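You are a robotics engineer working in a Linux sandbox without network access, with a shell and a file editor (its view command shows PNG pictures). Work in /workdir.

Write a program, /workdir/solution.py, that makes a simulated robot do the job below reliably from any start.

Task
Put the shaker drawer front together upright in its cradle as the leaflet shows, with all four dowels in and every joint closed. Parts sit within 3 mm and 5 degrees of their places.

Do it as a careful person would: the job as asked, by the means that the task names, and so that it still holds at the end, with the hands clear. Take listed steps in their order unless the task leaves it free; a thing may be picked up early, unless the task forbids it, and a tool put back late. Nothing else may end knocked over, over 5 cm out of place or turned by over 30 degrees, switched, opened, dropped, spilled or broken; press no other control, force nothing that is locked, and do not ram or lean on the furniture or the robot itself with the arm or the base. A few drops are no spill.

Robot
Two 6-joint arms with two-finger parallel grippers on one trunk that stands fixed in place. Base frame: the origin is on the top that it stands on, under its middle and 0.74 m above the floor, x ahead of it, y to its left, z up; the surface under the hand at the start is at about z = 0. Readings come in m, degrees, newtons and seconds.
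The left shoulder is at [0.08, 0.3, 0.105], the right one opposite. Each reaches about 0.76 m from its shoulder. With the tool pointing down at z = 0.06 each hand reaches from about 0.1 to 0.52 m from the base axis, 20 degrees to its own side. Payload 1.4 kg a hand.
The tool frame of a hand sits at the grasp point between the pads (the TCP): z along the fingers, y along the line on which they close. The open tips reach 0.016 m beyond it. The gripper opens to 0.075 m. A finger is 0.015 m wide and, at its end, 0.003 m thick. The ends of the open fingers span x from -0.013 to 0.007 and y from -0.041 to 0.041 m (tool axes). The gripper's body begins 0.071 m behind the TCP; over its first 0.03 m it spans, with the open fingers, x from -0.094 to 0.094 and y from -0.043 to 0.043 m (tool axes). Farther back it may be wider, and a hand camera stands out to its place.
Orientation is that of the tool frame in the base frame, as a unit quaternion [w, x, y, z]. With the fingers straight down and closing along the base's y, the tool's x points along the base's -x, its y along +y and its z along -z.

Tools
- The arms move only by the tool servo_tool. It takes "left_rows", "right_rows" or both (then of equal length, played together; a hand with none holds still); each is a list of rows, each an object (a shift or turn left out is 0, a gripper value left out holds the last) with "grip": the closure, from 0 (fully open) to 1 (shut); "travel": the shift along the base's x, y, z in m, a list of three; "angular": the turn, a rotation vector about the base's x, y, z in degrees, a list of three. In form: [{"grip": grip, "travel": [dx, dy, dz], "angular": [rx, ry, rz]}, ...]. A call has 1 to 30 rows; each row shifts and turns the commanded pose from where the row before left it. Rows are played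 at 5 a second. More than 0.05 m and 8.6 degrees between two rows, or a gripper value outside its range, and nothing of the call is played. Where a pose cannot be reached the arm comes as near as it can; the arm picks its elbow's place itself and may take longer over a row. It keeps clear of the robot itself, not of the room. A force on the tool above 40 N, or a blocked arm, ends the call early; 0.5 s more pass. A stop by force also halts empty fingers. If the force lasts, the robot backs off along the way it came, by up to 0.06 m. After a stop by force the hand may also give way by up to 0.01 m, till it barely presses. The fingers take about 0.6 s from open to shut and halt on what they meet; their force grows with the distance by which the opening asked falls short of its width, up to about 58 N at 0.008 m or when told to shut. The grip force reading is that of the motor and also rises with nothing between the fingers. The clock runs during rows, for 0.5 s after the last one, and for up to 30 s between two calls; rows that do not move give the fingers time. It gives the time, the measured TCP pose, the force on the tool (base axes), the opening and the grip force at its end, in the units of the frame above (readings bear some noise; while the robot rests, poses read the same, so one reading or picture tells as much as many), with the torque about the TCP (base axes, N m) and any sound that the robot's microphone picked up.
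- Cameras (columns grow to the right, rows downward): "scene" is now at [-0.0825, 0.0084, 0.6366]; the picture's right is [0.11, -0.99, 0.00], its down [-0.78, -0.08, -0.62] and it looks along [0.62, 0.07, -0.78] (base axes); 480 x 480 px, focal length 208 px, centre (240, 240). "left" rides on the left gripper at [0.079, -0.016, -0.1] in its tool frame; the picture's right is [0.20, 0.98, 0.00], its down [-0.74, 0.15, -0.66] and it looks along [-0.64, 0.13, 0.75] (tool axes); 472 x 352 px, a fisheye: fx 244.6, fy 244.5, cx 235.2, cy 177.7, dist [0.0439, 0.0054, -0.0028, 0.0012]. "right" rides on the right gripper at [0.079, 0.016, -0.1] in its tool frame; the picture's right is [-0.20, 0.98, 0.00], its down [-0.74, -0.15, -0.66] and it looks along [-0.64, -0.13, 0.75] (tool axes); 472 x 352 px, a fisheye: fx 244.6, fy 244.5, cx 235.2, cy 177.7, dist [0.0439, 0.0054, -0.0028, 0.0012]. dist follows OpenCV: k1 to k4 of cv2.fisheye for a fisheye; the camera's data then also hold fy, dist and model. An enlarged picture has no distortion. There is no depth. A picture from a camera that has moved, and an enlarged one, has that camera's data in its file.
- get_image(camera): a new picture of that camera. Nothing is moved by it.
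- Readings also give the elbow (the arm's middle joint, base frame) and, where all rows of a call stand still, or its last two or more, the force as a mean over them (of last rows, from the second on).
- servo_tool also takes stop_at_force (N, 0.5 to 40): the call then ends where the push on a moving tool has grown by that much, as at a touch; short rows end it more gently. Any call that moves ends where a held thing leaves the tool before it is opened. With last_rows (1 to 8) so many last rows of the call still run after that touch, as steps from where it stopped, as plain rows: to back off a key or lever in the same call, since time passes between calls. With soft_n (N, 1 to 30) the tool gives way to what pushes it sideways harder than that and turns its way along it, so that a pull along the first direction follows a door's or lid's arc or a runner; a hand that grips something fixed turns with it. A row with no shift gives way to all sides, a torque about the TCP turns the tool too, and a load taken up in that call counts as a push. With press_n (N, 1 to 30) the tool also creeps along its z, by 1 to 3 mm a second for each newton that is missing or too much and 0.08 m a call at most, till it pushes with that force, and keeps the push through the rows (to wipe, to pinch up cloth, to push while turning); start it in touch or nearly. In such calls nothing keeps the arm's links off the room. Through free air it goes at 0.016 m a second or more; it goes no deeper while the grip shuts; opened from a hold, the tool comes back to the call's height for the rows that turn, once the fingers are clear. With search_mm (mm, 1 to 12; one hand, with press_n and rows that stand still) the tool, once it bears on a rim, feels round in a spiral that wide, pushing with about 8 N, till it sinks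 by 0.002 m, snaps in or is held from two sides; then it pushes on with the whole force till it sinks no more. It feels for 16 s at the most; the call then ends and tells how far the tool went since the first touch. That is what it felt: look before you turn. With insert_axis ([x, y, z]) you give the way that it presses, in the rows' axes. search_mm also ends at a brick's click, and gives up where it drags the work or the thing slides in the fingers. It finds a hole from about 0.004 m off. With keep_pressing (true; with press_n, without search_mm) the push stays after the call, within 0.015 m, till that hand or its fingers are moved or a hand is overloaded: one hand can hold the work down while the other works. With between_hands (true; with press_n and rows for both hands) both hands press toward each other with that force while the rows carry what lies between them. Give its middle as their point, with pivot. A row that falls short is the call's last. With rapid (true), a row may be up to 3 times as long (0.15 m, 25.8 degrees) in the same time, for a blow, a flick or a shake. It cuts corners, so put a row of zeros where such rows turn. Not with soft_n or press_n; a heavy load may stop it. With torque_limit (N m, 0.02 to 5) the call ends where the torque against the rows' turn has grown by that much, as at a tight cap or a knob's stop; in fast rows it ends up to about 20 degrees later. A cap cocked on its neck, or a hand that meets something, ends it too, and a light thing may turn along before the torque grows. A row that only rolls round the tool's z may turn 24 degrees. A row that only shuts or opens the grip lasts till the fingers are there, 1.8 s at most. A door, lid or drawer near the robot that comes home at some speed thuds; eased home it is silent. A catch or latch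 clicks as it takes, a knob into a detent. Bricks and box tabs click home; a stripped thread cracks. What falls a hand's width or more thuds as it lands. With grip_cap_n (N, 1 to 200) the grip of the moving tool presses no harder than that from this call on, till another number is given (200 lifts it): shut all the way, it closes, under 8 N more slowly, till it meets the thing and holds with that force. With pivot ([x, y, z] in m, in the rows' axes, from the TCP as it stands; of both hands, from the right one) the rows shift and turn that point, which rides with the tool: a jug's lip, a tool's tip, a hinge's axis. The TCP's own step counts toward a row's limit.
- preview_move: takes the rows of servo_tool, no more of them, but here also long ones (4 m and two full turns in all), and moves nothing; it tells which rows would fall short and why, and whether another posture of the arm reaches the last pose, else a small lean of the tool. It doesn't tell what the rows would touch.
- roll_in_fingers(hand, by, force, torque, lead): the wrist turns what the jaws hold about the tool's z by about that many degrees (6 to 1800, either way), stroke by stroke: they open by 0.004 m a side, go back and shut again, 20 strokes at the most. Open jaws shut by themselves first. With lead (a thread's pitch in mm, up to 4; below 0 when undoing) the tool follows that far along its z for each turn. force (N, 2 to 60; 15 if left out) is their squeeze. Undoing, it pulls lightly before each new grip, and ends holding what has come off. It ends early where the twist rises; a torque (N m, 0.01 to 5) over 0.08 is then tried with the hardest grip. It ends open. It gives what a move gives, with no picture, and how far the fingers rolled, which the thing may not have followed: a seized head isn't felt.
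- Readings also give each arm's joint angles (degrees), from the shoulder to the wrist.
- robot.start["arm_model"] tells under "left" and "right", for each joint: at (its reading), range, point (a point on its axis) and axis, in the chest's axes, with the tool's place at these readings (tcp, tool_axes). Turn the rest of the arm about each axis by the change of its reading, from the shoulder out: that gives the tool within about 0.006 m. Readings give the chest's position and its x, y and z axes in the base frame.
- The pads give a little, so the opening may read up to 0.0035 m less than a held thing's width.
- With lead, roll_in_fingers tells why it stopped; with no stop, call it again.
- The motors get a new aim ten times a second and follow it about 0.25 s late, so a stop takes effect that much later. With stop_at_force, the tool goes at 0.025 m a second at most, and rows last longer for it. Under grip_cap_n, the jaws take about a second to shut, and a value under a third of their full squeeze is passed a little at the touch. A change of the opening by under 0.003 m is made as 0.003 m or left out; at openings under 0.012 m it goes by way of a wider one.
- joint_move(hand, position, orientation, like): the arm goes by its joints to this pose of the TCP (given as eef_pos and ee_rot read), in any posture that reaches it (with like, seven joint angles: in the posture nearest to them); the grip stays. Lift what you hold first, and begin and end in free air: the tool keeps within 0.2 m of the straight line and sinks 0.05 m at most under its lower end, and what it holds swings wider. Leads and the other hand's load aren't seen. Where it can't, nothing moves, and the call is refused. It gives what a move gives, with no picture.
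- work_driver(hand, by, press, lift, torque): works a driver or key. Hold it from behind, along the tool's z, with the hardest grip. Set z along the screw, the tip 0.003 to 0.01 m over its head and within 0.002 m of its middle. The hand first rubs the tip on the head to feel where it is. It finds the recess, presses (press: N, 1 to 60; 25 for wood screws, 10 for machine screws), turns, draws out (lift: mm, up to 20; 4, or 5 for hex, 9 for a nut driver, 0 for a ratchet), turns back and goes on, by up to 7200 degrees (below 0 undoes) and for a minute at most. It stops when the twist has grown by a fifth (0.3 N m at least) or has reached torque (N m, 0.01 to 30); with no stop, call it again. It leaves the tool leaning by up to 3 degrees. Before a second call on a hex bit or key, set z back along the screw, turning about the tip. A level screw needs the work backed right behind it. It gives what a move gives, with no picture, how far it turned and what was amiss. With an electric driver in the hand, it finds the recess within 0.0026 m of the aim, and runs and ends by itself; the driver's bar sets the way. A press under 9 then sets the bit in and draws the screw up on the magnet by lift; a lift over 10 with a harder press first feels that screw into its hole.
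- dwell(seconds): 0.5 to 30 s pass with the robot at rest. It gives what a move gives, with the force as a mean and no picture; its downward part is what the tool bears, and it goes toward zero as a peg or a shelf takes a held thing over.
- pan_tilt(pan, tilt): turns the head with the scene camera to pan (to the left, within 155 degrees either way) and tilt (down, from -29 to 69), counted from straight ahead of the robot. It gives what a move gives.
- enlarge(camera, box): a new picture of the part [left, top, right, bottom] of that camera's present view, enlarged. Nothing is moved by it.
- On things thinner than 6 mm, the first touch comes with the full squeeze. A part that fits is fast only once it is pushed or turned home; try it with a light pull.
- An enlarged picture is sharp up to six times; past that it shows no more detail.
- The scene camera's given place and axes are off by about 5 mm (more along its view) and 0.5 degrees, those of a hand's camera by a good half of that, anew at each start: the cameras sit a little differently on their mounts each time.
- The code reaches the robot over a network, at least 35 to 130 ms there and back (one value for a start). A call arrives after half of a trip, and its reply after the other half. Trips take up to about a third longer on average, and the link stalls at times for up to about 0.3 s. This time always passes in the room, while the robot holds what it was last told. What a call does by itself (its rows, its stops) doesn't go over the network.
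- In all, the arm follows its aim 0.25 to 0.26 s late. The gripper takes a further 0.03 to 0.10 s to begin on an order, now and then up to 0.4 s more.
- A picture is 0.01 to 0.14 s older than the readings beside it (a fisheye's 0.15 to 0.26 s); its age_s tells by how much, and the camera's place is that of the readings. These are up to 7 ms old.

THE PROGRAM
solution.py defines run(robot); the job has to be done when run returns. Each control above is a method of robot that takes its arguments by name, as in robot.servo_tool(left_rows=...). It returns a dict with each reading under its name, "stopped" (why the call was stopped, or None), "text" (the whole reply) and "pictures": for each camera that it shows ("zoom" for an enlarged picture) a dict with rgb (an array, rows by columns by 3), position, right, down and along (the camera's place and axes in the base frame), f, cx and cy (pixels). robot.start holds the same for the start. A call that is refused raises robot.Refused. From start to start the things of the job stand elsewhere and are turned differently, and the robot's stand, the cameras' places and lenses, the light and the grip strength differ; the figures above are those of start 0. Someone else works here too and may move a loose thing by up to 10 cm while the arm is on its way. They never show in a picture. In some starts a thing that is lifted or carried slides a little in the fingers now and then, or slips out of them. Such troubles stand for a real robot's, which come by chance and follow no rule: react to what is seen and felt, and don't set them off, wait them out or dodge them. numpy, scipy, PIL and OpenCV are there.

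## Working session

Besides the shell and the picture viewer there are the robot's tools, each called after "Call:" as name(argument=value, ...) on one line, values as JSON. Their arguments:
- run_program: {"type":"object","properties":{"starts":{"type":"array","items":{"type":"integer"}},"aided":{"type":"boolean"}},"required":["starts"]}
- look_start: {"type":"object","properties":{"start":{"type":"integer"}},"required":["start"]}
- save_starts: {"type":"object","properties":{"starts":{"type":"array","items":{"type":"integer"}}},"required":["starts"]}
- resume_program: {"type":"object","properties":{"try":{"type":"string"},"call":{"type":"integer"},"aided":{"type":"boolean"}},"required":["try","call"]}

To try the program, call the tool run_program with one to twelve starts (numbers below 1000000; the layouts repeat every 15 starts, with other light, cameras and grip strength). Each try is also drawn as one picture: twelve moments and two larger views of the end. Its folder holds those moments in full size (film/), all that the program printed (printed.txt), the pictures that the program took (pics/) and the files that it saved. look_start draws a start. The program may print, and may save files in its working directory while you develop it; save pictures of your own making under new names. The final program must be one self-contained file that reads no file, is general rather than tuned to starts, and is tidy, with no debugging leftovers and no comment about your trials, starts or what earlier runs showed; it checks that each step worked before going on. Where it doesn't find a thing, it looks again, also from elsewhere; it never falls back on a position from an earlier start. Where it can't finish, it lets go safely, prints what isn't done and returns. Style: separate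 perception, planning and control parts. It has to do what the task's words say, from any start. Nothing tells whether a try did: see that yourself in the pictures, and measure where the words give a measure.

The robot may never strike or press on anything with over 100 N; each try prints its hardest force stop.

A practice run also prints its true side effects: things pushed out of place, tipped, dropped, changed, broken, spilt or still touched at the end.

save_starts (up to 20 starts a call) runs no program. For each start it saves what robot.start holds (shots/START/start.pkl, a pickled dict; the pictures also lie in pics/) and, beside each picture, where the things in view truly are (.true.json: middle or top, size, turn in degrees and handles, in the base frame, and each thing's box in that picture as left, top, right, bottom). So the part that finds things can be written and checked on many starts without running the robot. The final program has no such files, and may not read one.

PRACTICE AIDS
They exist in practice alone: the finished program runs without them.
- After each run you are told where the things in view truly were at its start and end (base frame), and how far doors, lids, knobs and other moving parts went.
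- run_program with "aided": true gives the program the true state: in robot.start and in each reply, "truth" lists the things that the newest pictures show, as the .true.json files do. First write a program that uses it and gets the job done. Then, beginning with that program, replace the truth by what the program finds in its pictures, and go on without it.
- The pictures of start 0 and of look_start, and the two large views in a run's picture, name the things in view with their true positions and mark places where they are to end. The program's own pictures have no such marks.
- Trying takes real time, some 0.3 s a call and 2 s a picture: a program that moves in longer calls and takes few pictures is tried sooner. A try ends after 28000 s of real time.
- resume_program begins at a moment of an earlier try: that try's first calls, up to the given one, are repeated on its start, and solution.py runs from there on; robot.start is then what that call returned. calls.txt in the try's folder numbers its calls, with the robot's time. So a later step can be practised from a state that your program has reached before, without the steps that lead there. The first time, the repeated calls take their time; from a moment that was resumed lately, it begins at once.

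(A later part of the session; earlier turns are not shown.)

View /workdir/runs/041_start128/film.png

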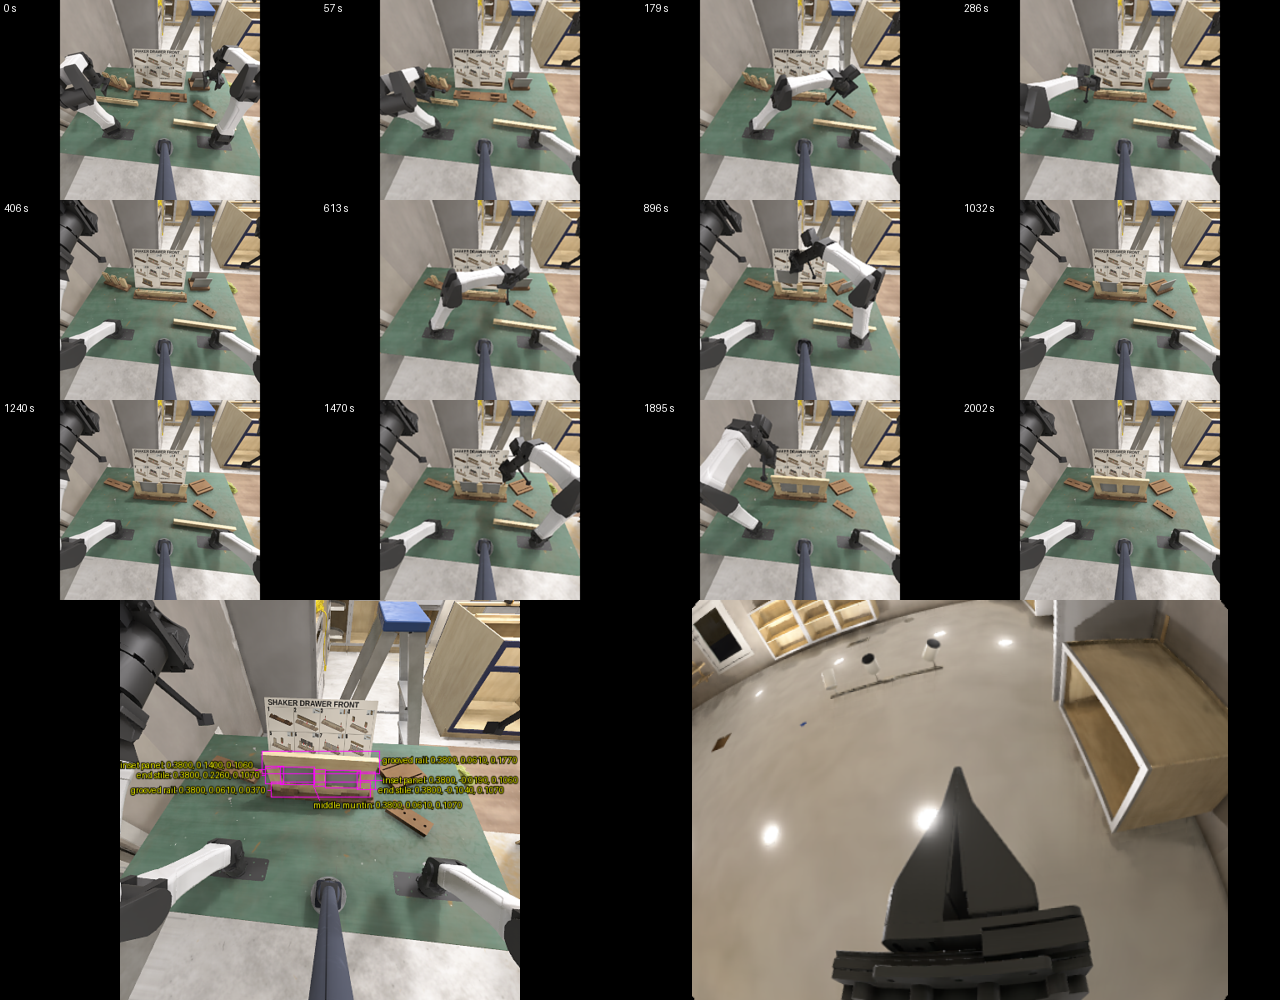

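Call:
run_program(starts=[129,130,131,132,133])

```text
start 129: the program ran to its end; ended at 1986 s after 1097 calls; force stops 0; side effects: none; picture: runs/042_start129/film.png
truly, at the start (base frame, m): grooved rail middle [0.222, 0.351, 0.025], turned -91.0 degrees; grooved rail middle [0.178, -0.104, 0.025], turned -78.0 degrees; middle muntin middle [0.399, 0.429, 0.064], turned -74.0 degrees; end stile middle [0.375, 0.51, 0.064], turned -74.0 degrees; inset panel middle [0.414, -0.268, 0.06], turned -82.0 degrees; wooden dowel middle [0.301, -0.237, 0.025], turned 6.0 degrees; wooden dowel middle [0.309, -0.316, 0.025], turned 6.0 degrees; end stile middle [0.423, 0.347, 0.064], turned 106.0 degrees; inset panel middle [0.499, -0.256, 0.06], turned -82.0 degrees; wooden dowel middle [0.305, -0.277, 0.025], turned 6.0 degrees; wooden dowel middle [0.313, -0.356, 0.025], turned 6.0 degrees; panel holder middle [0.457, -0.262, 0.013], turned -82.0 degrees; dowel holder middle [0.307, -0.296, 0.01], turned -84.0 degrees; stile holder middle [0.399, 0.429, 0.01], turned -74.0 degrees; leaflet middle [0.597, 0.146, 0.133], turned -87.0 degrees
truly, at the end (base frame, m): grooved rail middle [0.38, 0.061, 0.037], turned 90.0 degrees; grooved rail middle [0.38, 0.061, 0.177], turned -90.0 degrees; middle muntin middle [0.38, 0.06, 0.107], turned -90.0 degrees; end stile middle [0.38, 0.226, 0.107], turned -90.0 degrees; inset panel middle [0.38, -0.019, 0.106], turned -90.0 degrees; end stile middle [0.38, -0.104, 0.107], turned 90.0 degrees; inset panel middle [0.38, 0.14, 0.106], turned 90.0 degrees
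truly, parts that move: kitchen light switch turns from -25 (shut) to 25 (open) degrees: 25 at the start, 25 to 25 on the way, 25 at the end
Fitting the bottom rail.
Fitting the first lower dowel.
Fitting the second lower dowel.
Fitting the first stile.
Fitting the second stile.
Fitting the muntin.
Fitting the first panel.
The muntin is not home yet.
Fitting the second panel.
Fitting the first upper dowel.
Fitting the second upper dowel.
The second upper dowel is not home yet.
Fitting the top rail.
The drawer front is together.

start 130: the program ran to its end; ended at 2057 s after 1109 calls; force stops 0; side effects: none; picture: runs/042_start130/film.png
truly, at the start (base frame, m): grooved rail middle [0.253, 0.324, 0.025], turned -96.0 degrees; grooved rail middle [0.192, -0.14, 0.025], turned -71.0 degrees; middle muntin middle [0.426, 0.377, 0.064], turned -69.0 degrees; end stile middle [0.395, 0.457, 0.064], turned -69.0 degrees; inset panel middle [0.475, -0.297, 0.06], turned -104.0 degrees; wooden dowel middle [0.32, -0.211, 0.025], turned 20.0 degrees; wooden dowel middle [0.348, -0.286, 0.025], turned 20.0 degrees; end stile middle [0.456, 0.298, 0.064], turned 111.0 degrees; inset panel middle [0.557, -0.318, 0.06], turned -104.0 degrees; wooden dowel middle [0.334, -0.249, 0.025], turned 20.0 degrees; wooden dowel middle [0.361, -0.324, 0.025], turned 20.0 degrees; dowel holder middle [0.341, -0.267, 0.01], turned -70.0 degrees; stile holder middle [0.426, 0.377, 0.01], turned -69.0 degrees; panel holder middle [0.516, -0.307, 0.013], turned -104.0 degrees; leaflet middle [0.619, 0.06, 0.133], turned -90.0 degrees
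truly, at the end (base frame, m): grooved rail middle [0.38, 0.06, 0.037], turned 90.0 degrees; grooved rail middle [0.38, 0.06, 0.177], turned -90.0 degrees; middle muntin middle [0.38, 0.061, 0.107], turned -90.0 degrees; end stile middle [0.38, 0.226, 0.107], turned -90.0 degrees; inset panel middle [0.38, 0.14, 0.106], turned -90.0 degrees; end stile middle [0.38, -0.105, 0.107], turned 90.0 degrees; inset panel middle [0.38, -0.019, 0.106], turned -90.0 degrees
truly, parts that move: kitchen light switch turns from -25 (shut) to 25 (open) degrees: 25 at the start, 25 to 25 on the way, 25 at the end
Fitting the bottom rail.
Fitting the first lower dowel.
Fitting the second lower dowel.
Fitting the first stile.
Fitting the second stile.
Fitting the muntin.
Fitting the first panel.
The muntin is not home yet.
Fitting the second panel.
Setback: the panel does not show where it was.
The first panel is not home yet.
Fitting the second panel.
Fitting the first upper dowel.
Fitting the second upper dowel.
The second upper dowel is not home yet.
Fitting the top rail.
Setback: the top rail has slid too far in the fingers.
Fitting the top rail.
The drawer front is together.

start 131: the program ran to its end; ended at 1868 s after 1042 calls; force stops 0; side effects: none; picture: runs/042_start131/film.png
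truly, at the start (base frame, m): grooved rail middle [0.319, 0.348, 0.025], turned -102.0 degrees; grooved rail middle [0.254, -0.225, 0.025], turned -85.0 degrees; middle muntin middle [0.523, 0.456, 0.064], turned -84.0 degrees; end stile middle [0.514, 0.54, 0.064], turned -84.0 degrees; inset panel middle [0.413, -0.307, 0.06], turned -98.0 degrees; wooden dowel middle [0.33, -0.222, 0.025], turned -2.0 degrees; wooden dowel middle [0.328, -0.302, 0.025], turned -2.0 degrees; end stile middle [0.531, 0.371, 0.064], turned 96.0 degrees; inset panel middle [0.496, -0.319, 0.06], turned -98.0 degrees; wooden dowel middle [0.329, -0.262, 0.025], turned -2.0 degrees; wooden dowel middle [0.327, -0.342, 0.025], turned -2.0 degrees; dowel holder middle [0.328, -0.282, 0.01], turned -92.0 degrees; panel holder middle [0.455, -0.313, 0.013], turned -98.0 degrees; stile holder middle [0.523, 0.456, 0.01], turned -84.0 degrees; leaflet middle [0.588, 0.011, 0.133], turned -86.0 degrees
truly, at the end (base frame, m): grooved rail middle [0.38, 0.06, 0.037], turned 90.0 degrees; grooved rail middle [0.38, 0.06, 0.177], turned -90.0 degrees; middle muntin middle [0.38, 0.06, 0.107], turned -90.0 degrees; end stile middle [0.381, 0.225, 0.107], turned -90.0 degrees; inset panel middle [0.38, 0.14, 0.106], turned -90.0 degrees; end stile middle [0.38, -0.105, 0.107], turned 90.0 degrees; inset panel middle [0.38, -0.019, 0.106], turned -90.0 degrees
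Fitting the bottom rail.
Fitting the first lower dowel.
Fitting the second lower dowel.
Fitting the first stile.
Fitting the second stile.
Fitting the muntin.
Fitting the first panel.
The muntin is not home yet.
Fitting the second panel.
Setback: the panel does not show where it was.
Fitting the second panel.
Fitting the first upper dowel.
The first upper dowel is not home yet.
Fitting the second upper dowel.
The second upper dowel is not home yet.
The second upper dowel is not home yet.
Fitting the top rail.
The drawer front is together.

start 132: the simulator could not run this start; take another

start 133: the program ran to its end; ended at 1926 s after 1059 calls; force stops 0; side effects: none; picture: runs/042_start133/film.png
truly, at the start (base frame, m): grooved rail middle [0.208, 0.342, 0.025], turned -100.0 degrees; grooved rail middle [0.153, -0.159, 0.025], turned -92.0 degrees; middle muntin middle [0.495, 0.423, 0.064], turned -77.0 degrees; end stile middle [0.476, 0.506, 0.064], turned -77.0 degrees; inset panel middle [0.441, -0.313, 0.06], turned -72.0 degrees; wooden dowel middle [0.242, -0.234, 0.025], turned 3.0 degrees; end stile middle [0.513, 0.34, 0.064], turned 103.0 degrees; inset panel middle [0.521, -0.287, 0.06], turned -72.0 degrees; wooden dowel middle [0.24, -0.194, 0.025], turned 3.0 degrees; wooden dowel middle [0.244, -0.274, 0.025], turned 3.0 degrees; panel holder middle [0.481, -0.3, 0.013], turned -72.0 degrees; dowel holder middle [0.241, -0.214, 0.01], turned -87.0 degrees; stile holder middle [0.495, 0.423, 0.01], turned -77.0 degrees; leaflet middle [0.535, 0.051, 0.133], turned -87.0 degrees
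truly, at the end (base frame, m): grooved rail middle [0.33, 0.061, 0.037], turned 90.0 degrees; grooved rail middle [0.331, 0.061, 0.177], turned -90.0 degrees; middle muntin middle [0.331, 0.061, 0.107], turned -90.0 degrees; end stile middle [0.331, 0.226, 0.107], turned -90.0 degrees; inset panel middle [0.33, 0.14, 0.106], turned 90.0 degrees; end stile middle [0.331, -0.104, 0.107], turned 90.0 degrees; inset panel middle [0.33, -0.019, 0.106], turned 90.0 degrees
Fitting the bottom rail.
Fitting the first lower dowel.
Fitting the second lower dowel.
The second lower dowel is not home yet.
Fitting the first stile.
Fitting the second stile.
Fitting the muntin.
Fitting the first panel.
The muntin is not home yet.
Fitting the second panel.
Fitting the first upper dowel.
The first upper dowel is not home yet.
Fitting the second upper dowel.
The second upper dowel is not home yet.
The second upper dowel is not home yet.
Fitting the top rail.
The drawer front is together.
```

```bash
cd /workdir && cmp solution.py bak/final_041.py && echo same; ls runs | tail -6; ls runs/042_start132 2>/dev/null; cat runs/042_start132/printed.txt 2>/dev/null; tail -5 runs/042_start132/calls.txt 2>/dev/null
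```

```text
same
041_start127
041_start128
042_start129
042_start130
042_start131
042_start133
```

View /workdir/runs/042_start130/film.png

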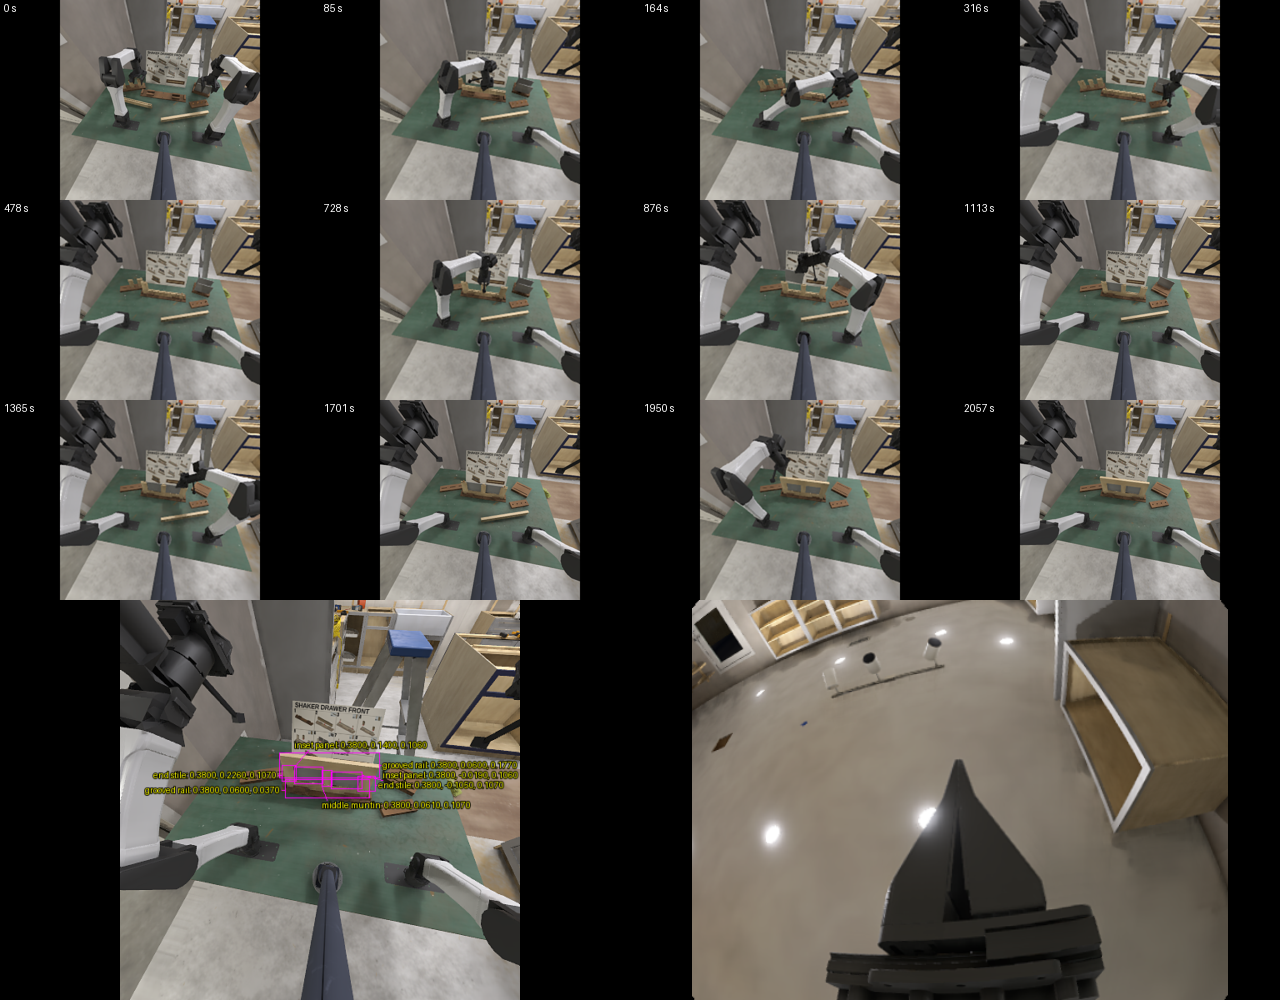

